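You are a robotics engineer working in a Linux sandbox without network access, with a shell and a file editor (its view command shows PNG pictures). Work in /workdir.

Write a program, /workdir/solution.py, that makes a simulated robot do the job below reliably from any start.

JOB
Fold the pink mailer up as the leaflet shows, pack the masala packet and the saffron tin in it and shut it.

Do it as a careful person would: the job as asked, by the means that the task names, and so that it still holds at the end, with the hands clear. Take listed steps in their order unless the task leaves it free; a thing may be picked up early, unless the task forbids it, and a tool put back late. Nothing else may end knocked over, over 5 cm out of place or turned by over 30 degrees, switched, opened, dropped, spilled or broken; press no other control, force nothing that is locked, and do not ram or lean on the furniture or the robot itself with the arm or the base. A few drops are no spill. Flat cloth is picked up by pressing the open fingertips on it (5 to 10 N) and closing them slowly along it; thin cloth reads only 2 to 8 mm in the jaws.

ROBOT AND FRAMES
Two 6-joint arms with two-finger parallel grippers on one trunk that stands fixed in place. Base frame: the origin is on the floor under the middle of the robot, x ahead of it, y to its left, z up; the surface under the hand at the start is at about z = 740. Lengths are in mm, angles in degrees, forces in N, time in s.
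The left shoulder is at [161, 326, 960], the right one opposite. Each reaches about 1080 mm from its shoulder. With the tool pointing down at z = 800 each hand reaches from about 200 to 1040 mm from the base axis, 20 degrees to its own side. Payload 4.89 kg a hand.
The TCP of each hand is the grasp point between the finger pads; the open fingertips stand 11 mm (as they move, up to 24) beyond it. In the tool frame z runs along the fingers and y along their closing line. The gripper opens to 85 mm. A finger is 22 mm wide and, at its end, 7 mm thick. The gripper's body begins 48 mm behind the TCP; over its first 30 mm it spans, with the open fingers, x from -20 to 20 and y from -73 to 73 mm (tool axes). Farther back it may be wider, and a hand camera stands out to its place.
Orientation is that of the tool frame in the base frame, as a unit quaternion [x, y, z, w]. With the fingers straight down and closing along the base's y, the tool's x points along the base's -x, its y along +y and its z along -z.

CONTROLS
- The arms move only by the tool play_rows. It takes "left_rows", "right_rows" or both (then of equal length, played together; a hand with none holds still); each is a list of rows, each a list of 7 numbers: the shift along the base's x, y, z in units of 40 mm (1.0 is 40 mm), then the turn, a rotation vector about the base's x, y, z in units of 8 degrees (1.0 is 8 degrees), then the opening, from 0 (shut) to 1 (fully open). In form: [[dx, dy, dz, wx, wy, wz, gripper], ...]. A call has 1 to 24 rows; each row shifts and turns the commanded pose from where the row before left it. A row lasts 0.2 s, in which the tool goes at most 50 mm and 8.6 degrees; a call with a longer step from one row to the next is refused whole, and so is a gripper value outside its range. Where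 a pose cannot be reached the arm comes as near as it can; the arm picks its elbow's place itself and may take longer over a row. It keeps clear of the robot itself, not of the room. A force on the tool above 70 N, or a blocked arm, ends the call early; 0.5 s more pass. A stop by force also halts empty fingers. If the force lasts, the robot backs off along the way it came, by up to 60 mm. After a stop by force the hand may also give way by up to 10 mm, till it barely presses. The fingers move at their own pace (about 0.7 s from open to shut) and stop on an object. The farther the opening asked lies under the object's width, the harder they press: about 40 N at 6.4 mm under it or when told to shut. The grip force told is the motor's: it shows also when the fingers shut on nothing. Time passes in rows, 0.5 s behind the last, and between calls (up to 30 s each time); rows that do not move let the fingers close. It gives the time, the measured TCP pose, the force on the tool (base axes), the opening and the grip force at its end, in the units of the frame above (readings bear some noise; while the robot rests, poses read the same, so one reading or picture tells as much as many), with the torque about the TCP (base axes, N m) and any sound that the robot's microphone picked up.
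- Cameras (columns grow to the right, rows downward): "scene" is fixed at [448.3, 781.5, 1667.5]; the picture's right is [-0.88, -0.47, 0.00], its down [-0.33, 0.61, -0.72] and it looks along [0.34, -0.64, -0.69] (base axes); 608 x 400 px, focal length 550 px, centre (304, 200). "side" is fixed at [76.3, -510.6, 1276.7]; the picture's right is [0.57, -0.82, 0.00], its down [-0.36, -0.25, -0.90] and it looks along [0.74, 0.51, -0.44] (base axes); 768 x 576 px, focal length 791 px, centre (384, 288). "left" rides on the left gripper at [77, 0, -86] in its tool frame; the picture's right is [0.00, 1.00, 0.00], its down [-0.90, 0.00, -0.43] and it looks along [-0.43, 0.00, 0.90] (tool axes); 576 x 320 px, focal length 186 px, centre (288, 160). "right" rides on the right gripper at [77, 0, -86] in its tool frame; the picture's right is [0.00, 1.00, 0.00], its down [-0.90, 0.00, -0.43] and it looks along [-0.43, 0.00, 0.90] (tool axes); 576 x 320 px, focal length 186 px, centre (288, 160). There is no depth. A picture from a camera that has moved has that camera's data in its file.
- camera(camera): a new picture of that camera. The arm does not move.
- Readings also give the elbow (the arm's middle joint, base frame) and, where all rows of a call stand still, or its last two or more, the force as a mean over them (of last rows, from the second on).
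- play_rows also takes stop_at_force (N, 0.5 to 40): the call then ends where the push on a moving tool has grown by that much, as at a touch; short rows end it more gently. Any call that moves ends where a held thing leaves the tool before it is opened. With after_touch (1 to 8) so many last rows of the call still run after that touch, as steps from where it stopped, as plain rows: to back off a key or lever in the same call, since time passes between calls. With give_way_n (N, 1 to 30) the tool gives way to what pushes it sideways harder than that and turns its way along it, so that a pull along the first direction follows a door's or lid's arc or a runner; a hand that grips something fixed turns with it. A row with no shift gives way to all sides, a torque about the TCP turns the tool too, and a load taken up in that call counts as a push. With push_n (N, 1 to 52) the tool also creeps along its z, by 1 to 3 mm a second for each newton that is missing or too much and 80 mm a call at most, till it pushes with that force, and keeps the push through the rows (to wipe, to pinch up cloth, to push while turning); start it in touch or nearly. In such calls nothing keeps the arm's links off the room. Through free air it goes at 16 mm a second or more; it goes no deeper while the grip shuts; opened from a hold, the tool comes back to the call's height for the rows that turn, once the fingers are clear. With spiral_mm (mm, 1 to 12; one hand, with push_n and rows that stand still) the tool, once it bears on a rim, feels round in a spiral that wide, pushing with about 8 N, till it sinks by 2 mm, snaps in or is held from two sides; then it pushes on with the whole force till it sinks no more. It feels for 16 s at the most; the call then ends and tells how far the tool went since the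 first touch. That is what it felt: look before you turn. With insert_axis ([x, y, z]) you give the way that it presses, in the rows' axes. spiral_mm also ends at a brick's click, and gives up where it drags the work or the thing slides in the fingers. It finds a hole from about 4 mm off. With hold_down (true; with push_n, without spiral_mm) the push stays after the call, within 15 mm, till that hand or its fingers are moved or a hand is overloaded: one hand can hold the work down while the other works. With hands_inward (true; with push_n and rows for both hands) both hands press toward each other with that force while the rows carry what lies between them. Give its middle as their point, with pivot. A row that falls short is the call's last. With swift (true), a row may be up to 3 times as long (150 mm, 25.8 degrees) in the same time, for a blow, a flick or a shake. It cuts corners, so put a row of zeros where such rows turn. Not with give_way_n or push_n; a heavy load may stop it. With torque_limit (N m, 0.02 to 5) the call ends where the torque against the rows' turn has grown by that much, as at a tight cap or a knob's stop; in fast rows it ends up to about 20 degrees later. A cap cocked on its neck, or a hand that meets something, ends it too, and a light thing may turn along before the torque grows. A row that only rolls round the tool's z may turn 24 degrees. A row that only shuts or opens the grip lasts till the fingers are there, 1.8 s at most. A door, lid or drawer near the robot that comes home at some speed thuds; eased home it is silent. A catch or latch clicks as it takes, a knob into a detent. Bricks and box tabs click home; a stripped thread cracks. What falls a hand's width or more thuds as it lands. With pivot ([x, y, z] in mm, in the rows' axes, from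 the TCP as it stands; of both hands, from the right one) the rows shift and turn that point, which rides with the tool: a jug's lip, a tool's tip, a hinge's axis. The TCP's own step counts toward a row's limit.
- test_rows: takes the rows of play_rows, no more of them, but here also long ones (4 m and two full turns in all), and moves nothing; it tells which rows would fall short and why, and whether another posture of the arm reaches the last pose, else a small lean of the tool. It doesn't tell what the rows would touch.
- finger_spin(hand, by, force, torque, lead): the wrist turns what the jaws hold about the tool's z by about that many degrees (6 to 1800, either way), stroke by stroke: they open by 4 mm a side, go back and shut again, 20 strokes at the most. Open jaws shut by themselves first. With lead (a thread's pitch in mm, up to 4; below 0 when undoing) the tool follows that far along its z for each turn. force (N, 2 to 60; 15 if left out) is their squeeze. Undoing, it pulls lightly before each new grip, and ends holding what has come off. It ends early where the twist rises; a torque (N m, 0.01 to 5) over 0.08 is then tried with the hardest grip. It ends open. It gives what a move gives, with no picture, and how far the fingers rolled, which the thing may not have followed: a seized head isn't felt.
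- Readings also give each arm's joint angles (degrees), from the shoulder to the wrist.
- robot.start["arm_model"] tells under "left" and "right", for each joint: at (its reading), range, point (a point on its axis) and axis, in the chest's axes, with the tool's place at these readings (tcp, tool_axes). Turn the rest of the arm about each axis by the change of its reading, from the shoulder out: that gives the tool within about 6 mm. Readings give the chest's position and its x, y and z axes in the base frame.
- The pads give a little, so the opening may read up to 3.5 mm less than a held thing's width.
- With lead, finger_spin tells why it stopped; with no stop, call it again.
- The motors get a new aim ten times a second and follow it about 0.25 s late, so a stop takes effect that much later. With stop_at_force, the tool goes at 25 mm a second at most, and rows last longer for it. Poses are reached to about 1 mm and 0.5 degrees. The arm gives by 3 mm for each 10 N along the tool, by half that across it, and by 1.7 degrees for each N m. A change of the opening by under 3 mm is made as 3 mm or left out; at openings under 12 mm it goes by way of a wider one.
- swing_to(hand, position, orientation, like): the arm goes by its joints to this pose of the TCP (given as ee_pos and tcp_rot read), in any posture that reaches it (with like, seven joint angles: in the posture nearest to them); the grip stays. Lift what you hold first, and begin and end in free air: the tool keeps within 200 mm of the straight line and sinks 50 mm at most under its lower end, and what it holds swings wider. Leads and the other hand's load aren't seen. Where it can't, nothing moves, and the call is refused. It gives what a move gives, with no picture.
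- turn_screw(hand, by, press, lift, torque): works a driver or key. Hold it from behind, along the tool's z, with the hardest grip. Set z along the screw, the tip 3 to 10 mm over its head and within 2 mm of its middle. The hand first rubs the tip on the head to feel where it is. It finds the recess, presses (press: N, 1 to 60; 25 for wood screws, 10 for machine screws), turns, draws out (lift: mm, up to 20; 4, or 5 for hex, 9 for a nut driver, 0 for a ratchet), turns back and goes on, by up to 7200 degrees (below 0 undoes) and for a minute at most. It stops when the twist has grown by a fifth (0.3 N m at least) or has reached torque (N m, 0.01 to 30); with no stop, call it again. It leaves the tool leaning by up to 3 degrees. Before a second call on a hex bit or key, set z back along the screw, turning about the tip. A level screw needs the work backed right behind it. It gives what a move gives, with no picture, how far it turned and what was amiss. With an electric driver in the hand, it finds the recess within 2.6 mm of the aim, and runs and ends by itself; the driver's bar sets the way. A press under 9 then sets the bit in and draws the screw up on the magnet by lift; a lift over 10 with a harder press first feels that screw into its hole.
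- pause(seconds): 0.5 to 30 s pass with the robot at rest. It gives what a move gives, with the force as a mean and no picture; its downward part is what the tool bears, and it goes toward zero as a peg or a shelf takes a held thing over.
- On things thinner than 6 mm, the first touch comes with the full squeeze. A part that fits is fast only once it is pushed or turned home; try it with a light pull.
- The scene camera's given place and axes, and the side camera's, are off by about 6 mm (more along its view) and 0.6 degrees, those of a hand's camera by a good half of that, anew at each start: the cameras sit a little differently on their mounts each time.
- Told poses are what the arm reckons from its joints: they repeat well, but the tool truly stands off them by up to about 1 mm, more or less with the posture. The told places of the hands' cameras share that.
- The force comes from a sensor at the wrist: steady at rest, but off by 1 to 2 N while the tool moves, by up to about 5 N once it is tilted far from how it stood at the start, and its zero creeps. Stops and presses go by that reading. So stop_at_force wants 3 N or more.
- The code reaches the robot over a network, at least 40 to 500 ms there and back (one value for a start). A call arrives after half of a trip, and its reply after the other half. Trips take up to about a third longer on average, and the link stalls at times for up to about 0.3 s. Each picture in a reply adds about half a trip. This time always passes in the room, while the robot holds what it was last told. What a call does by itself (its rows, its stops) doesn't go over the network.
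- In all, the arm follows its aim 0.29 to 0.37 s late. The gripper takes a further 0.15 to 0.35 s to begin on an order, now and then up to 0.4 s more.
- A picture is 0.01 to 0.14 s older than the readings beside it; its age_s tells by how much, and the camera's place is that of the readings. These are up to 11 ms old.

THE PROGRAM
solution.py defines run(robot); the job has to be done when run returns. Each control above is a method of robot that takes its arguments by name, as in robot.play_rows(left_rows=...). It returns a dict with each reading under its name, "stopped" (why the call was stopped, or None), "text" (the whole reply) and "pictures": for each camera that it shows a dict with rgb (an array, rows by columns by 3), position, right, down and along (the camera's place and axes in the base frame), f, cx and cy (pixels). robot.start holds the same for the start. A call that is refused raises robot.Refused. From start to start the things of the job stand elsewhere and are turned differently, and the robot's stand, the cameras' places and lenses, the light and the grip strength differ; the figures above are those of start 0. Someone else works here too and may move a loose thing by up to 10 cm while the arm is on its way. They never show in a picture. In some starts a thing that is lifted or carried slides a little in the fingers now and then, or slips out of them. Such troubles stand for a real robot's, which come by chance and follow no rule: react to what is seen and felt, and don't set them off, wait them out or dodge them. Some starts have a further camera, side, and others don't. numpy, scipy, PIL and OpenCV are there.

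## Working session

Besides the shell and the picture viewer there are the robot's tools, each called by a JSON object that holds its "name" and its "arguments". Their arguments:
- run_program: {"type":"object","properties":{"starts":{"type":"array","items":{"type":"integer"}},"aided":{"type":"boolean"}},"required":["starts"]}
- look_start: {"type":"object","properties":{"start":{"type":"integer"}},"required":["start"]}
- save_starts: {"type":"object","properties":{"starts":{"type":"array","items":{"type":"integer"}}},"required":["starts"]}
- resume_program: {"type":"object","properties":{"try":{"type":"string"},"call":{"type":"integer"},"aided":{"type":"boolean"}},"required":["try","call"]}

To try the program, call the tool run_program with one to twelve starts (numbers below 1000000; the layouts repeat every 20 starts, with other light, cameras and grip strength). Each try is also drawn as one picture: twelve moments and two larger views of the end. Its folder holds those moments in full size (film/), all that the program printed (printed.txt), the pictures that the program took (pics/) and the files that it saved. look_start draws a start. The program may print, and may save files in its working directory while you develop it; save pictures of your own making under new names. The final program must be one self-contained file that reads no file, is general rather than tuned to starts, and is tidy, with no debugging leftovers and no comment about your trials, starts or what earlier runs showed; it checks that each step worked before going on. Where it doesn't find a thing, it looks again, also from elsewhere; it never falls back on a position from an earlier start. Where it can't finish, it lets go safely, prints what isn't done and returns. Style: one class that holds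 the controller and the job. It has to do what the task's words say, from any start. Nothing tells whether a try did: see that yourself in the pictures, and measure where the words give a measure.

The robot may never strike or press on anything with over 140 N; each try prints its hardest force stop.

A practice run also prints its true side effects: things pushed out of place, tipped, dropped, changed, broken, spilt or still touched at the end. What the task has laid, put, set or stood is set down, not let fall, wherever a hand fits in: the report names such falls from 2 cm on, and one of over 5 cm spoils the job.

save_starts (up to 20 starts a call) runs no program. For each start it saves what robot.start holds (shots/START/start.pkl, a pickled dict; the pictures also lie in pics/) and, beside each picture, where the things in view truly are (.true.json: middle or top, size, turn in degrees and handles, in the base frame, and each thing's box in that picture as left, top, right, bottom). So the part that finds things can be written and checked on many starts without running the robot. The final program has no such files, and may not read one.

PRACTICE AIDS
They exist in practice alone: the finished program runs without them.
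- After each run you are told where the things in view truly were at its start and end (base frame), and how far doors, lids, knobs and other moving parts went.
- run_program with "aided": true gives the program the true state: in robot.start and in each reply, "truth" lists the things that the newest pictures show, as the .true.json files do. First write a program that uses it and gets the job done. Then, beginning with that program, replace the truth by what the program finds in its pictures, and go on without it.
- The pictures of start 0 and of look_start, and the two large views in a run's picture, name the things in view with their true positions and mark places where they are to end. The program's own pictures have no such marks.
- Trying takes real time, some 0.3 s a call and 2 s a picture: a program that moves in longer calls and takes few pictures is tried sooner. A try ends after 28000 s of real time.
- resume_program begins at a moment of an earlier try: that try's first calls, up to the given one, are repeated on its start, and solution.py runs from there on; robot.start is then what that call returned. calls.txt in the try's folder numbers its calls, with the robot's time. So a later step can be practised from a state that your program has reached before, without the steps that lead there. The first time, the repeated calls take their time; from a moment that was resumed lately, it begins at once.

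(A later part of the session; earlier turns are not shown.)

```bash
cd /workdir && sed -n 790,1042p job.py
```

```text
        hand = HAND[side]
        front, front_low, middle, back_low, clear = (self.pose((side * 165, v, z), (-side * cos(35), 0, -sin(35)))
                                                     for v, z in ((-95, 140), (-95, 22), (0, 30), (95, 22), (0, 110)))
        self.hold_base(side, front)
        self.move({hand: front_low})
        for end, after in ((-1, back_low), (1, clear)):
            self.move({hand: [self.ear_push(side, end, a) for a in (-25, *range(0, 161, 10))]}, step=12)
            self.move({hand: [self.ear_push(side, end, a) for a in range(140, 39, -20)] + [middle, after]})
        self.lift(HAND[-side], 110)
        ears = [hand + " front ear", hand + " back ear"]
        self.look({"front": 60, "back": 60, **dict.fromkeys(ears, 88)})
        return min(self.mailer[ear] for ear in ears) > 60

    def wall_push(self, side, u, v, z, lean, pitch, opening=50.0):
        """The inner fingertip at this point of a side."""
        along = np.array([-side * sin(lean), cos(lean) * sin(pitch), -cos(lean) * cos(pitch)])
        return self.pose((side * u, v, z), along, (0, -cos(pitch), -sin(pitch)), opening, finger=(-side, 0, 0))

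    def raise_flap(self, side):
        """Bend a side flap up from where it overhangs the table."""
        def at(angle, v=-37):
            return self.wall_push(side, 88 + 112 * cos(angle) + 7 * sin(angle), v, 112 * sin(angle) - 12 * cos(angle), 0, 56, 0.0)

        hand = HAND[side]
        self.place(1.5, 0)
        self.hold_base(side, self.wall_push(side, 200, -75, 100, 0, 56, 0.0))
        self.move({hand: [at(-8, -75), at(-8)]})
        self.move({hand: [at(a) for a in range(0, 101, 10)]}, step=20)
        self.move({hand: [at(80), at(60), at(40), at(40, -80), over(at(40, -80), 110)]})
        self.lift(HAND[-side], 110)
        self.look({hand + " wall": 48})
        return self.mailer[hand + " wall"] > 32

    def ear_jaws(self, z, opening):
        return self.pose((85, 8, z), (0, sin(28), -cos(28)), opening=opening)

    def square_walls(self):
        """The left fingers draw their ears together, which stands both long walls up; the right hand pinches its ears to keep them so."""
        def tips(z, opening):
            return self.pose((-90, 0, z), camera=(-1, 0, 0), opening=opening)

        self.move({"left": tips(150, 85), "right": self.ear_jaws(130, 32)})
        self.approach({"left": tips(75, 85), "right": self.ear_jaws(105, 32)})
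        self.move({"left": tips(56, 85)}, step=10, rest=1)
        for z, opening in ((52, 65), (46, 45), (41, 24), (44, 34)):
            self.move({"left": tips(z, opening)}, rest=2)
        self.move({"right": self.ear_jaws(22, 32)}, step=25)
        self.grip("right", 0, 3)
        self.expect_between("right", 1.5, 7, "the ears")
        self.lift("left", 110)
        inward = np.clip(self.edge + 70 - self.mailer["x"], 0, 60)
        self.move({"right": [self.shifted(self.aim["right"], (0, inward, z)) for z in (0, -5)]}, step=15)
        self.look({"x": self.mailer["x"] + inward, "front": 86, "back": 85}, ["left"])
        return min(self.mailer["front"], self.mailer["back"]) > 78

    def wall_jaws(self, side, z, opening, u=85.0, v=22.0, lean=0.0):
        """Jaws astride a side wall, the hand leaning over the box by this angle."""
        return self.pose((side * u, v, z), (side * sin(lean), cos(lean) * sin(33), -cos(lean) * cos(33)), (0, -cos(33), -sin(33)), opening)

    def roll_wall(self, side):
        """Raise a side wall, roll its lining over the ears, pinch the two together and press the rim till the tabs click."""
        hand = HAND[side]
        way = [self.wall_push(side, 88 + 112 * cos(a) + 7 * sin(a), -12, 112 * sin(a) - 6 * cos(a), 32, 45) for a in range(30, 91, 10)]
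        self.move({hand: [self.wall_push(side, 225, -25, z, 32, 45) for z in (150, 52)] + way[:1]})
        self.move({hand: way}, step=20)
        way = [(88 - 46 * sin(a) + 6 * cos(a), np.interp(a, (0, 90), (-12, 0)), 72 + 40 * cos(a),
                np.interp(a, (20, 90), (32, 8)), np.interp(a, (0, 90), (45, 20))) for a in range(15, 91, 15)]
        way += [(41, 4, 59, 5, 22), (43, 9, 47, 2, 26), (47, 14, 37, 0, 30)]
        self.move({hand: [self.wall_push(side, *point) for point in way]}, step=10)
        self.move({hand: self.wall_jaws(side, 25, 46, u=73, lean=8)}, step=10, rest=1)
        self.clicks = 0
        for outward in (5, 7, 3, 9, 5):
            if self.squeeze_wall(side):
                self.seat_wall(side, outward)
            if self.clicks:
                break
        return self.clicks > 0

    def squeeze_wall(self, side):
        """Pinch the lining to the wall. The hand rights itself as it shuts, which lifts the tabs over the base."""
        hand = HAND[side]
        self.grip(hand, np.clip(self.opening(hand) + 4, 20, 46), 0)
        self.move({hand: self.wall_jaws(side, 23, self.aim[hand][2], lean=8)})
        self.grip(hand, 16, 3)
        self.move({hand: [self.wall_jaws(side, 23, 13, lean=lean) for lean in (6, 4, 2, 0)]}, rest=1)
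        self.grip(hand, 0, 3)
        return 7 < self.opening(hand) < 12.5

    def seat_wall(self, side, outward):
        """From a pinch: the inner finger keeps the lining upright, while the palm presses the rim down."""
        hand = HAND[side]
        u = abs(self.local(self.tips(hand))[0])
        self.grip(hand, 15)
        self.move({hand: [self.wall_jaws(side, z, 15, u + outward) for z in (19, 19, 0, 0)] + [self.wall_jaws(side, 23, 15, u)]}, step=5)

    def hold_wall(self):
        self.move({"left": self.wall_jaws(-1, 28, 15, v=8)})
        self.grip("left", 0, 3)
        self.expect_between("left", 7, 12.5, "the left wall")
        self.move({"left": over(self.aim["left"], -4)})

    def let_go(self, hands):
        self.move({hand: (*self.aim[hand][:2], 24.0) for hand in hands}, rest=2)
        self.move({hand: over(self.aim[hand], 130) for hand in hands})

    def lock_walls(self):
        rolled = {"wall": 90, "rim": 88, "lining": 92}
        if not (self.square_walls() and self.roll_wall(-1)):
            raise Stuck("the left wall is not locked")
        self.hold_wall()
        self.let_go(["right"])
        self.look({"left " + part: angle for part, angle in rolled.items()}, ["right"])
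        if not self.roll_wall(1):
            raise Stuck("the right wall is not locked")
        self.seat_wall(-1, 3)
        self.let_go(HANDS)
        self.look({"front": 88, "back": 88, **{f"{hand} {part}": angle for hand in HANDS for part, angle in rolled.items()}})
        return min(self.mailer[crease] for crease in ("front", "back", "left wall", "right wall")) > 78

    # ---- the lid

    def lid_axes(self, lid):
        """The lid's hinge, its way from the hinge and its inner normal."""
        slope = 88 + lid
        return np.array([0, 54 + 65 * cos(88), CARD / 2 + 65 * sin(88)]), np.array([0, cos(slope), sin(slope)]), np.array([0, -sin(slope), cos(slope)])

    def lid_jaws(self, back=0.0, opening=0.0):
        hinge, up, _ = self.lid_axes(self.mailer["lid"])
        along = (sin(55), 0, 0) - up * cos(55)
        return self.pose(hinge + (-62, 0, 0) + 66 * up - back * along, along, (-1, 0, 0), opening)

    def tuck_push(self, angle):
        hinge, up, inward = self.lid_axes(self.mailer["lid"])
        out, normal = up * cos(angle) + inward * sin(angle), inward * cos(angle) - up * sin(angle)
        return self.pose(hinge + 104.6 * up + 42 * out - CARD / 2 * normal, (-sin(15), 0, -cos(15)), toward=normal)

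    def crease_tuck(self):
        """The left hand pinches the lid, and the right one pushes the tuck over."""
        behind = self.tuck_push(-25)
        self.approach({"left": self.lid_jaws(95, 40), "right": over(behind, 50)})
        self.move({"left": self.lid_jaws(0, 40), "right": behind}, step=25)
        self.grip("left", 0, 3)
        self.expect_between("left", 1.5, 5, "the lid")
        self.move({"right": [self.tuck_push(a) for a in range(-10, 121, 10)]}, step=10)
        self.move({"right": [self.tuck_push(a) for a in range(100, 19, -20)] + [over(behind, 40)]})
        self.grip("left", 36)
        self.move({"left": self.lid_jaws(110, 36)})
        self.look({"tuck": 56})
        return self.mailer["tuck"] > 35

    def wing_jaws(self, side, wing, lid, back=0.0, opening=0.0):
        hinge, up, inward = self.lid_axes(lid)
        out = np.array([side * cos(wing), 0, 0]) + inward * sin(wing)
        along = -(out * sin(35) + up * cos(35))
        return self.pose(hinge + (side * 77, 0, 0) + 56 * up + 26 * out - back * along, along, out, opening)

    def fold_wings(self):
        """Both hands fold the wings and tip the lid by them until they have entered the box."""
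        def both(poses):
            return {hand: [self.wing_jaws(side, *pose) for pose in poses] for side, hand in HAND.items()}

        self.approach(both([(0, 0, 80, 40)]))
        self.move(both([(0, 0, 0, 40)]))
        self.move(both([(0, 0)]), rest=3)
        for hand in HANDS:
            self.expect_between(hand, 1.5, 5, "its wing")
        self.move(both([(a, 0) for a in range(8, 97, 8)] + [(np.interp(a, (20, 36), (96, 92)), a) for a in range(4, 37, 4)]))

    def leave_wing(self, side):
        self.grip(HAND[side], 34)
        self.move({HAND[side]: self.wing_jaws(side, 92, 36, 80, 34)})

    def astride(self, lid, tuck, at):
        """One fingertip on the tuck, this far from its crease, the other on the lid."""
        hinge, up, inward = self.lid_axes(lid)
        along_lid, off_lid = 104.6 + at * cos(tuck) + CARD / 2 * sin(tuck), at * sin(tuck) - CARD / 2 * cos(tuck)
        front = hinge + along_lid * up + off_lid * inward
        rear = hinge + (along_lid - np.sqrt(56 ** 2 - (off_lid + CARD / 2) ** 2)) * up - CARD / 2 * inward
        return self.pose((front + rear) / 2 + (15, 0, 0), np.cross((1, 0, 0), front - rear), (1, 0, 0), 56.0)

    def tuck_in(self):
        """The right hand bends the tuck under and brings the lid down, while the left one steadies the box."""
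        self.fold_wings()
        self.leave_wing(1)
        first = self.astride(36, 56, 44)
        self.move({"right": [self.pose((150, -90, 230), camera=(1, -1, 0), opening=56), over(first, 70), first]})
        self.leave_wing(-1)
        rim = self.pose((-93.5, -5, 66.6), (sin(20), 0, -cos(20)), camera=(-1, 0, 0))
        self.move({"left": [self.pose((-150, -80, 130), (1, 1, -2), camera=(-1, -1, 0)), self.shifted(rim, (-25, 0, 30))]})
        self.move({"left": [over(rim, 12), over(rim, 3), pressing(rim, 14)]}, step=10, rest=1)
        way = [(np.interp(tuck, (56, 114), (37, 48)), tuck, 44) for tuck in range(60, 115, 6)]
        way += [(53, 117, 44), (58, 116, 41), (63, 112, 36), (68, 106, 29), (73, 99, 21), (78, 90, 12)]
        self.move({"right": [self.astride(*point) for point in way]}, step=8)
        self.lift("right", 100)
        self.lift("left", 100)
        self.look({"lid": 75, "tuck": 100, "left wing": 89, "right wing": 89})
        return self.mailer["lid"] > 55 and min(self.mailer[crease] for crease in ("tuck", "left wing", "right wing")) > 70

    def press_lid(self):
        above, near, home = (self.pose((0, -30, z), (0, sin(10), -cos(10))) for z in (170, 115, 61))
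        self.approach({"right": [above, near]})
        self.move({"right": home}, step=6, rest=2)
        height = self.tips("right")[2] - TABLE
        self.lift("right", 100)
        self.look({"lid": 90, "tuck": 90})
        return height < 71 and self.mailer["lid"] > 84

    # ---- the job

    def attempt(self, what, tries, step, *arguments):
        """Repeat a step until its own check passes."""
        for _ in range(tries):
            try:
                if step(*arguments):
                    return
            except Stuck as trouble:
                print(f"{what}: {trouble}")
                self.back_off()
                self.look()
        raise Unfinished("it did not work")

    def steps(self):
        return [("find the blank", 1, self.survey),
                ("clear the packet out of the way", 5, self.make_room, PACKET),
                ("clear the tin out of the way", 5, self.make_room, TIN),
                ("lay the blank at the table's edge", 2, self.place),
                ("crease the back wall", 3, self.raise_back),
                ("fold the back wall", 3, self.fold_back),
                ("fold the front wall", 3, self.fold_front),
                ("fold the right ears", 3, self.fold_ears, 1),
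                ("fold the left ears", 3, self.fold_ears, -1),
                ("raise the left wall", 3, self.raise_flap, -1),
                ("raise the right wall", 3, self.raise_flap, 1),
                ("roll the side walls in", 1, self.lock_walls),
                ("pack the tin", 5, self.pack_tin),
                ("pack the packet", 5, self.pack_packet),
                ("fold the tuck", 3, self.crease_tuck),
                ("tuck the lid in", 1, self.tuck_in),
                ("press the lid shut", 3, self.press_lid)]

    def run(self, first=0):
        steps = self.steps()
        for index, step in enumerate(steps[first:], first):
            try:
                self.attempt(*step)
            except (Unfinished, Stuck, self.robot.Refused) as trouble:
                print(f"Stopped at '{step[0]}': {trouble}. Not done: {', '.join(s[0] for s in steps[index:])}.")
                return
        print("The mailer is folded, packed and shut.")


def run(robot):
    Job(robot).run()
```

```bash
cd /workdir && cat dbg.py lg.py sol_resume.py vv.py; ls runs | tail -20
```

```text
# development wrapper: logs to log.txt, saves camera replies and checkpoints
import pickle,time,sys,os,re,numpy as np,cv2,job
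from job import *
np.set_printoptions(precision=1,suppress=True,linewidth=220)
def short(n):
    n=n.replace('pink mailer ','')
    for a,b in (('front wall','front'),('back wall','back'),('tuck flap','tuck'),('outer wall','wall'),('wall top','rim'),('inner wall','lining'),('lid wing','wing')): n=n.replace(a,b)
    return n
def ab(n): return n[0].upper()+''.join(w[:2] for w in n.split()[1:]) if ' ' in n else n[:2].upper()
class Tap:
    def __init__(s,robot,d): s.r,s.d,s.start,s.Refused=robot,d,robot.start,robot.Refused
    def __getattr__(s,name):
        def f(**k):
            r=getattr(s.r,name)(**k); s.d.called(name,k,r); return r
        return f
class Dbg(job.Job):
    film=()
    def __init__(s,robot,n=0):
        s.f=open('log.txt','w'); s.n=n; s.th={}; s.shots=[]; s.fresh=set(); s.t0=time.time(); s.idx=0; os.makedirs('d',exist_ok=True); s.raw=robot; s.nlook=0; s.label=''
        super().__init__(Tap(robot,s)); s.eat(robot.start)
    def log(s,*a): print(*a,file=s.f,flush=True)
    def eat(s,r):
        for t in r.get('truth') or []: s.th[short(t['name'])]=t; s.fresh.add(short(t['name']))
    def tstate(s):
        m=s.th.get('pink mailer')
        return m and dict(x=m['centre'][0],y=m['centre'][1],yaw=m['yaw'],**{k:s.th[k]['now'] for k in FLAT if k in s.th and k in s.fresh})
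    def called(s,name,k,r):
        s.n+=1; s.eat(r)
        if name=='camera':
            c=k['camera']; p=dict(r['pictures'][c]); p['rgb']=cv2.imencode('.png',np.ascontiguousarray(p['rgb']))[1]
            s.shots.append((c,p,{k:v for k,v in s.reply.items() if k.startswith(HANDS)})); return
        if name!='play_rows': return
        s.fresh=set(); s.eat(r); o=''; fr=sys._getframe(2)
        while fr.f_code.co_name in('move','grip','lift','hold','f','approach','carry'): fr=fr.f_back
        for h in HANDS:
            if h+'_rows' not in k and np.linalg.norm(r[h+'_force'])<4: continue
            tp=np.array(r[h+'_ee_pos'])+Rot.from_quat(r[h+'_tcp_rot']).apply([0,0,reach(r[h+'_gripper_width'])]); f=r[h+'_force']
            if s.mailer: tp=s.local(tp); f=about_z(-s.mailer['yaw']).apply(f)
            o+=f" {h[0].upper()}({tp[0]:.0f},{tp[1]:.0f},{tp[2]:.0f}) F({f[0]:.0f},{f[1]:.0f},{f[2]:.0f}) w{r[h+'_gripper_width']:.1f}"
        for l in r['text'].split('\n'):
            if l and not l.startswith(('t:','left_','right_','chest','left joints allow','right joints allow')) and l!=r['stopped']: o+=' | '+l[:150]
        if r['stopped']: o+=' STOP '+r['stopped'][:200]
        ang=' '.join(f"{ab(c)}={s.th[c]['now']:.0f}" for c in FLAT if c in s.fresh and abs(s.th[c]['now'])>2)
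        s.log(f"  {s.n} t={r['t']:.0f} {fr.f_code.co_name}{o}"+(' ~ '+ang if ang else ''))
        if fr.f_code.co_name in s.film:
            for c in s.filmcams: s.eat(s.raw.camera(camera=c)); s.n+=1
    filmcams=('scene',)
    def dump(s,kind,**k):
        s.nlook+=1; pickle.dump(dict(kind=kind,shots=s.shots,mounts=s.mounts,mailer=s.mailer,edge=s.edge,truth=s.tstate(),th=dict(s.th),fresh=set(s.fresh),label=s.label,**k),open(f'd/{s.nlook:02d}_{kind}.pkl','wb')); s.shots=[]
    def report(s,tag):
        m,t=s.mailer,s.tstate(); o=f"#{s.n} {tag}{s.nlook} in {m['x']-s.edge:.1f} y {m['y']:.1f} yaw {m['yaw']:.1f}"
        if t: o+=f" err({m['x']-t['x']:.1f},{m['y']-t['y']:.1f},{wrap(m['yaw']-t['yaw']):.1f})"
        for c in FLAT:
            tv=t.get(c) if t else None
            if abs(m[c])>4 or abs(tv or 0)>4: o+=f" {ab(c)}={m[c]:.0f}"+(f"/{tv:.0f}" if tv is not None else '')
        s.log(o)
    def survey(s):
        r=super().survey(); s.dump('survey'); s.report('survey'); s.log('# edge',s.edge,{c:m.round(1).tolist() for c,m in s.mounts.items()}); return r
    def look(s,expected=None,hands=HANDS):
        before=dict(s.mailer); t=time.process_time()
        try: super().look(expected,hands)
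        finally: s.dump('look',before=before,expected=expected); s.report(f'({time.process_time()-t:.1f}s) look')
    def relocate(s,cameras):
        r=super().relocate(cameras); t=s.tstate(); m=s.mailer; fr=sys._getframe(1)
        while fr.f_code.co_name in('confirm','approach','hold','hold_base'): fr=fr.f_back
        s.log(f"#c {s.n} {fr.f_code.co_name}{s.nlook} {r[1]:.2f}>{r[2]:.2f} shift {r[3]:.1f}"+(f" true {np.hypot(m['x']-t['x'],m['y']-t['y'])+2*abs(wrap(m['yaw']-t['yaw'])):.1f} err({r[0]['x']-t['x']:.1f},{r[0]['y']-t['y']:.1f},{wrap(r[0]['yaw']-t['yaw']):.1f})" if t else '')); return r
    def in_box(s,item):
        r=super().in_box(item); name=sys._getframe(1).f_code.co_name; n=PACKET if 'packet' in s.label else TIN; t=s.th.get(n); l=f"#i {name} {r}"+(f" true {s.local(np.array(t['centre']))} {wrap(t['yaw']-s.mailer['yaw']-90,180):.0f} tilt {t['tilt']}" if t else '')
        if l!=getattr(s,'lastl',0): s.log(l)
        s.lastl=l; return r
    def snap(s,cameras):
        v=super().snap(cameras); name=sys._getframe(1).f_code.co_name
        if name not in ('look','survey'):
            s.dump(name)
            for n in (PACKET,TIN)*(name=='pick'):
                if n in s.fresh and n in s.th:
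                    t=s.th[n]; e=search_item(n,v,s.mounts,TABLE+CARD*(name=='peek'))
                    if np.linalg.norm(np.array(t['centre'])-v[0]['position'])<260: s.log(f"#{s.n} {name}{s.nlook} {n[:3]} true{s.local(np.array(t['centre']))} {wrap(t['yaw']-s.mailer['yaw']-90,180):.0f} tilt {t['tilt']}",e and f"err({e['x']-t['centre'][0]:.1f},{e['y']-t['centre'][1]:.1f},{wrap(e['yaw']-t['yaw'],180)*(n==PACKET):.1f})")
        return v
    def attempt(s,what,tries,step,*a):
        s.idx=[x[0] for x in s.steps()].index(what); s.label=what
        pickle.dump(dict(n=s.n,state={k:getattr(s,k) for k in('aim','mounts','mailer','edge')}),open(f'd/ck{s.idx:02d}.ck','wb'))
        s.log(f"== {s.idx} {what} call {s.n} t={s.reply['t']:.0f} real {time.time()-s.t0:.0f}")
        def wrapped(*a):
            try: r=step(*a)
            except Exception as e: s.log('!! ',type(e).__name__,str(e)[:200]); raise
            if not r: s.log('!! check failed')
            return r
        super().attempt(what,tries,wrapped,*a)
    def restore(s,run,idx):
        import glob; c=pickle.load(open(glob.glob(f'/workdir/runs/{run}*/d/ck{idx:02d}.ck')[0],'rb')); s.n=c['n']; s.__dict__.update(c['state'])
# compact log view: lg.py RUN_start [from-step] [to-step] [crease regex] [skip regex]
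import sys,re,glob
f=glob.glob(f'/workdir/runs/{sys.argv[1]}*/log.txt')[0]; a=int(sys.argv[2]); b=int(sys.argv[3]); keep=sys.argv[4] if len(sys.argv)>4 else '.'; skip=sys.argv[5] if len(sys.argv)>5 else 'XXX'
on=False
for l in open(f):
    l=l.rstrip()
    if l.startswith('=='): on=a<=int(l.split()[1])<=b
    if not on or l.startswith('  ') and re.search(skip,l.split()[2]): continue
    l=re.sub(r'; the commanded pose[^~]*',' ',l); l=re.sub(r' t=\d+','',l,count=1); l=l.replace('stopped in ','')
    print(' '.join(w for w in l.split() if not re.match(r'[A-Z][A-Za-z]+=',w) or re.match(keep,w))[:190])
import sys; sys.path.insert(0,'/workdir')
from dbg import *
def run(robot):
    st=re.search(r'start(\d+)',os.getcwd()).group(1); cfg=eval(open('/workdir/resume.cfg').read()).get(int(st))
    d=Dbg(robot)
    if cfg and robot.start['t']>0: d.restore(f'{cfg[0]:03d}_start{st}',cfg[1]); d.run(first=cfg[1])
    else: d.run()
# offline viewer for dumps
import pickle,glob,sys,importlib,numpy as np,cv2,job
from job import *
np.set_printoptions(precision=1,suppress=True,linewidth=200)
def load(run,n):
    f=glob.glob(f'/workdir/runs/{run}/d/{n:02d}_*.pkl')[0]; return loadf(f)
def loadf(f):
    d=pickle.load(open(f,'rb')); d['views']=[]
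    for c,p,r in d['shots']:
        p=dict(p); p['rgb']=cv2.imdecode(p['rgb'],1); v=job.make_view(c,p,r); v['rgb']=p['rgb']; d['views'].append(v)
    return d
def segim(v):
    s=v['seen']; im=np.zeros(v['rgb'].shape,np.float32)
    im+=s['mailer'][0][...,None]*(200,150,255); im+=(s['mailer'][1]-s['mailer'][0])[...,None]*(0,110,0); im+=s['masala packet'][0][...,None]*(0,0,255); im+=s['saffron tin'][0][...,None]*(255,0,0); im+=s['table'][0][...,None]*(0,40,120)
    return np.clip(im,0,255).astype(np.uint8)
def bgr(v): return np.ascontiguousarray(v['rgb'][:,:,::-1])
def overlay(v,mounts,thing,state,k=1,im=None,col=(0,255,0)):
    im=cv2.resize(bgr(v),None,fx=k,fy=k,interpolation=cv2.INTER_CUBIC) if im is None else im
    for p,n in job.SHAPES[thing](state):
        q=job.project(v,mounts[v['camera']],p+n*1.5*np.sign((v['position']-p[0])@n))*k-0.5
        cv2.polylines(im,[cv2.convexHull((q*16).round().astype(np.int32))],True,col,1,cv2.LINE_AA,4)
    return im
def grid(ims,cols,W=None,name='s'):
    if W: ims=[cv2.resize(i,(W,int(i.shape[0]*W/i.shape[1])),interpolation=cv2.INTER_AREA) for i in ims]
    w=max(i.shape[1] for i in ims); rows=[]
    for a in range(0,len(ims),cols):
        r=ims[a:a+cols]; h=max(i.shape[0] for i in r); R=np.zeros((h,w*cols,3),np.uint8)
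        for j,i in enumerate(r): R[:i.shape[0],j*w:j*w+i.shape[1]]=i
        rows.append(R)
    cv2.imwrite(f'/workdir/v/{name}.png',np.vstack(rows))
def crop(v,mounts,name,st,r=55,S=200,est=None):
    c=np.array([st['x'],st['y'],st['z']+10]); p=job.project(v,mounts[v['camera']],c[None])[0]; R=r*v['f']/np.linalg.norm(c-v['position']); k=S/(2*R)
    M=np.array([[k,0,S/2-k*p[0]+k/2-.5],[0,k,S/2-k*p[1]+k/2-.5]])
    a=cv2.warpAffine(bgr(v),M,(S,S),flags=cv2.INTER_CUBIC); sh,kn=v['seen'][name]
    b=cv2.warpAffine((np.dstack([sh,kn*.5,sh])*255).astype(np.uint8),M,(S,S),flags=cv2.INTER_NEAREST)
    for s_,col in ((st,(0,255,0)),(est,(255,255,0))):
        if s_:
            q=(job.project(v,mounts[v['camera']],job.SHAPES[name](s_)[0][0])-p)*k+S/2-.5
            for im in (a,b): cv2.polylines(im,[cv2.convexHull((q*16).astype(np.int32))],True,col,1,cv2.LINE_AA,4)
    return np.vstack([a,b])
def tst(t): return dict(x=t['centre'][0],y=t['centre'][1],z=t['centre'][2]-9,yaw=t['yaw'],halo=0)
025_start24
026_start24
027_start24
028_start22
028_start24
028_start25
028_start31
029_start25
030_start22
030_start24
030_start25
030_start31
031_start25
032_start25
033_start20
033_start21
033_start23
033_start26
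033_start27
033_start28
```

```bash
cd /workdir && for s in 20 21 23 26 27 28; do echo "--- $s"; grep -E '^(!!|#i)' runs/033_start$s/log.txt | cut -c1-130 | head -20; grep '^#c' runs/033_start$s/log.txt | awk '{printf "%s:%s/%s ", $3,$4,$6} END {print ""}' | cut -c1-1200; grep '^==' runs/033_start$s/log.txt | tail -1; grep -c squeeze_wall runs/033_start$s/log.txt; done
```

```text
--- 20
!! check failed
!! check failed
#i peek [14.8 19.  -2.6] true [13.1 15.6 12. ] 69 tilt 0
#i peek [42.8 19.4 -2.2] true [41.1 16.7 12. ] 67 tilt 0
#i bring [-19.  -10.7  -0.5] true [-18.4  -7.6 100. ] -1 tilt 3
#i peek [-18.1   3.    0.4] true [-19.    6.4  12. ] -1 tilt 0
slide6:0.96>0.96/1.1 slide8:0.96>0.96/1.6 slide10:0.97>0.97/1.0 slide12:0.96>0.97/1.3 raise_back14:0.94>0.94/0.7 raise_back15:0.92>0.92/1.2 fold_back17:0.95>0.96/4.2 fold_back18:0.80>0.80/3.5 fold_front20:0.95>0.95/0.8 fold_front21:0.92>0.92/0.5 fold_ears23:0.92>0.92/0.5 fold_ears24:0.88>0.89/1.9 fold_ears26:0.96>0.96/1.1 fold_ears27:0.95>0.96/1.3 slide29:0.96>0.97/0.9 raise_flap31:0.96>0.96/1.0 raise_flap32:0.96>0.96/1.3 raise_flap34:0.93>0.94/2.1 raise_flap35:0.94>0.95/2.3 square_walls37:0.94>0.95/2.1 bring42:0.96>0.97/1.4 peek43:0.95>0.95/0.7 peek44:0.95>0.95/0.7 bring48:0.94>0.96/1.8 peek49:0.94>0.94/0.7 crease_tuck51:0.95>0.95/0.8 fold_wings53:0.94>0.94/0.9 press_lid55:0.94>0.94/1.0 
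== 16 press the lid shut call 414 t=575 real 457
13
--- 21
!! check failed
!! check failed
#i peek [15.1 18.5 -7.2] true [15.3 15.4 12. ] -27 tilt 0
#i peek [43.4 20.3 -1.1] true [42.3 16.6 12. ] -22 tilt 0
#i bring [-19.6 -11.6   0. ] true [-18.5  -9.6  99. ] -1 tilt 3
#i peek [-18.3   3.1   0.2] true [-18.    5.4  12. ] -1 tilt 0
slide7:0.97>0.98/0.7 slide9:0.98>0.98/0.8 slide11:0.98>0.98/1.5 raise_back13:0.97>0.97/0.4 raise_back14:0.96>0.96/0.5 fold_back16:0.96>0.96/3.4 fold_back17:0.76>0.76/2.0 fold_front19:0.95>0.95/0.4 fold_front20:0.97>0.97/1.2 fold_ears22:0.93>0.94/1.1 fold_ears23:0.95>0.95/1.1 fold_ears25:0.97>0.97/1.1 fold_ears26:0.97>0.97/1.2 slide28:0.97>0.97/0.9 slide30:0.98>0.98/1.4 raise_flap32:0.95>0.95/0.6 raise_flap33:0.95>0.95/0.9 raise_flap35:0.95>0.95/2.5 raise_flap36:0.96>0.96/1.8 square_walls38:0.96>0.96/1.5 bring43:0.97>0.97/1.0 peek44:0.94>0.94/0.5 peek45:0.94>0.94/0.3 bring48:0.94>0.97/3.0 peek49:0.93>0.93/1.2 crease_tuck51:0.96>0.96/0.8 fold_wings53:0.95>0.94/1.3 press_lid55:0.97>0.97/1.0 
== 16 press the lid shut call 414 t=531 real 448
13
--- 23
!! check failed
#i peek [12.  19.4 -4.2] true [12.5 18.4 12. ] -24 tilt 0
#i peek [38.4 20.4 -5.3] true [39.5 19.6 12. ] -22 tilt 0
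#i bring [-19.8 -11.   -0.4] true [-19.4  -9.7  99. ] 0 tilt 3
#i peek [-19.8   3.3   0.2] true [-19.9   4.4  12. ] 0 tilt 0
slide4:0.97>0.97/1.1 slide6:0.98>0.98/0.9 slide8:0.97>0.97/1.9 slide10:0.98>0.98/1.4 slide12:0.98>0.98/1.8 raise_back14:0.97>0.97/0.8 raise_back15:0.96>0.96/1.0 fold_back17:0.97>0.98/1.7 fold_back18:0.78>0.79/3.9 fold_front20:0.98>0.98/0.4 fold_front21:0.96>0.97/1.3 fold_ears23:0.97>0.97/0.7 fold_ears24:0.96>0.96/0.4 fold_ears26:0.97>0.97/1.0 fold_ears27:0.97>0.97/0.9 slide29:0.97>0.98/0.9 raise_flap31:0.97>0.97/0.7 raise_flap32:0.97>0.97/0.7 raise_flap34:0.97>0.97/1.5 raise_flap35:0.97>0.97/1.7 square_walls37:0.98>0.98/0.4 bring42:0.97>0.98/0.9 peek43:0.96>0.96/0.6 peek44:0.96>0.96/0.7 bring47:0.97>0.97/0.3 peek48:0.96>0.96/0.5 crease_tuck50:0.95>0.95/0.7 fold_wings52:0.95>0.94/0.2 press_lid54:0.97>0.97/0.4 
== 16 press the lid shut call 408 t=522 real 449
14
--- 26
!! check failed
#i peek [13.3 20.4  0.7] true [14.9 17.8 12. ] -8 tilt 0
#i peek [41.4 21.6  2. ] true [43.  19.7 12. ] -4 tilt 0
#i bring [-15.1 -13.5 -40.2] true [-18.1 -10.  100. ] -0 tilt 3
#i peek [-17.5   5.8   0.6] true [-18.   7.  12.] -0 tilt 0
slide4:0.98>0.98/0.7 slide6:0.97>0.97/0.4 raise_back8:0.96>0.96/0.4 raise_back9:0.95>0.95/1.0 fold_back11:0.98>0.98/1.5 fold_back12:0.74>0.74/2.0 fold_front14:0.97>0.97/0.5 fold_front15:0.95>0.96/1.6 fold_ears17:0.97>0.97/0.4 fold_ears18:0.95>0.95/0.7 fold_ears20:0.97>0.97/0.8 fold_ears21:0.97>0.97/0.6 slide23:0.97>0.97/0.2 raise_flap25:0.97>0.97/0.9 raise_flap26:0.97>0.97/1.2 raise_flap28:0.96>0.97/1.1 raise_flap29:0.96>0.96/1.5 square_walls31:0.97>0.97/1.3 bring36:0.97>0.98/1.4 peek37:0.97>0.97/0.8 peek38:0.97>0.97/0.6 bring41:0.96>0.97/1.2 peek42:0.96>0.96/0.2 crease_tuck44:0.94>0.94/1.0 fold_wings46:0.92>0.93/0.9 press_lid48:0.97>0.97/0.2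 
== 16 press the lid shut call 369 t=494 real 410
13
--- 27
#i peek [13.  20.7 -0.3] true [13.1 23.6 12. ] -11 tilt 0
#i peek [40.2 20.8 -0.5] true [41.1 25.  12. ] -9 tilt 0
#i bring [-20.8 -10.5  -1.1] true [-20.5  -8.7  99. ] 1 tilt 3
#i peek [-19.6   4.2   0.3] true [-20.2   5.3  12. ] -0 tilt 0
slide2:0.97>0.97/0.6 slide4:0.98>0.98/2.9 slide6:0.98>0.98/1.1 slide8:0.98>0.98/2.0 slide10:0.97>0.98/2.6 slide12:0.98>0.98/2.3 raise_back14:0.96>0.96/1.7 raise_back15:0.95>0.95/1.5 fold_back17:0.96>0.96/0.7 fold_back18:0.80>0.81/5.1 fold_front20:0.96>0.97/0.5 fold_front21:0.94>0.94/1.4 fold_ears23:0.96>0.96/1.9 fold_ears24:0.95>0.95/2.2 fold_ears26:0.97>0.97/0.6 fold_ears27:0.97>0.97/1.8 slide29:0.96>0.97/2.2 raise_flap31:0.96>0.96/1.0 raise_flap32:0.96>0.96/1.2 raise_flap34:0.96>0.96/0.7 raise_flap35:0.96>0.96/0.7 square_walls37:0.97>0.97/1.8 bring42:0.96>0.97/2.0 peek43:0.96>0.97/0.9 peek44:0.96>0.96/1.1 bring47:0.94>0.96/1.7 peek48:0.95>0.96/1.3 crease_tuck50:0.93>0.93/1.5 fold_wings52:0.93>0.93/1.7 press_lid54:0.96>0.96/0.4 
== 16 press the lid shut call 411 t=697 real 521
18
--- 28
!! check failed
#i peek [14.  20.1 -1.5] true [14.2 21.6 12. ] -2 tilt 0
#i peek [40.7 19.   0.8] true [41.2 21.3 12. ] -4 tilt 0
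#i bring [-18.8 -15.3  -0.9] true [-17.9  -7.1  93. ] 0 tilt 3
#i peek [-18.6   8.    0.2] true [-17.7  10.9  12. ] -1 tilt 0
slide4:0.96>0.97/0.9 slide6:0.98>0.98/1.6 raise_back8:0.96>0.96/1.6 raise_back9:0.96>0.96/0.6 fold_back11:0.97>0.97/1.1 fold_back12:0.76>0.77/4.2 fold_front14:0.97>0.97/0.6 fold_front15:0.96>0.96/0.7 fold_ears17:0.96>0.96/1.1 fold_ears18:0.96>0.96/1.6 fold_ears20:0.96>0.96/0.7 fold_ears21:0.95>0.96/2.5 slide23:0.97>0.98/0.8 raise_flap25:0.95>0.96/1.5 raise_flap26:0.95>0.96/1.4 raise_flap28:0.97>0.97/0.9 raise_flap29:0.97>0.97/1.0 square_walls31:0.97>0.97/1.4 bring36:0.97>0.98/1.6 peek37:0.96>0.96/0.5 peek38:0.96>0.96/0.6 bring41:0.96>0.96/0.8 peek42:0.94>0.95/2.2 crease_tuck44:0.94>0.94/1.3 fold_wings46:0.94>0.94/1.4 press_lid48:0.96>0.96/0.5 
== 16 press the lid shut call 369 t=566 real 445
13
```

```bash
cd /workdir && cp job.py solution.py && ls runs/033_start20 runs/033_start20/film | head -40; nproc; free -g | head -2
```

```text
runs/033_start20:
calls.txt
d
film
film.png
log.txt
pics
printed.txt
solution.py

runs/033_start20/film:
00_0s.png
01_69s.png
02_102s.png
03_159s.png
04_241s.png
05_305s.png
06_332s.png
07_432s.png
08_501s.png
09_536s.png
10_576s.png
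11_589s.png
2
               total        used        free      shared  buff/cache   available
Mem:               3           0           3           0           0           3
```

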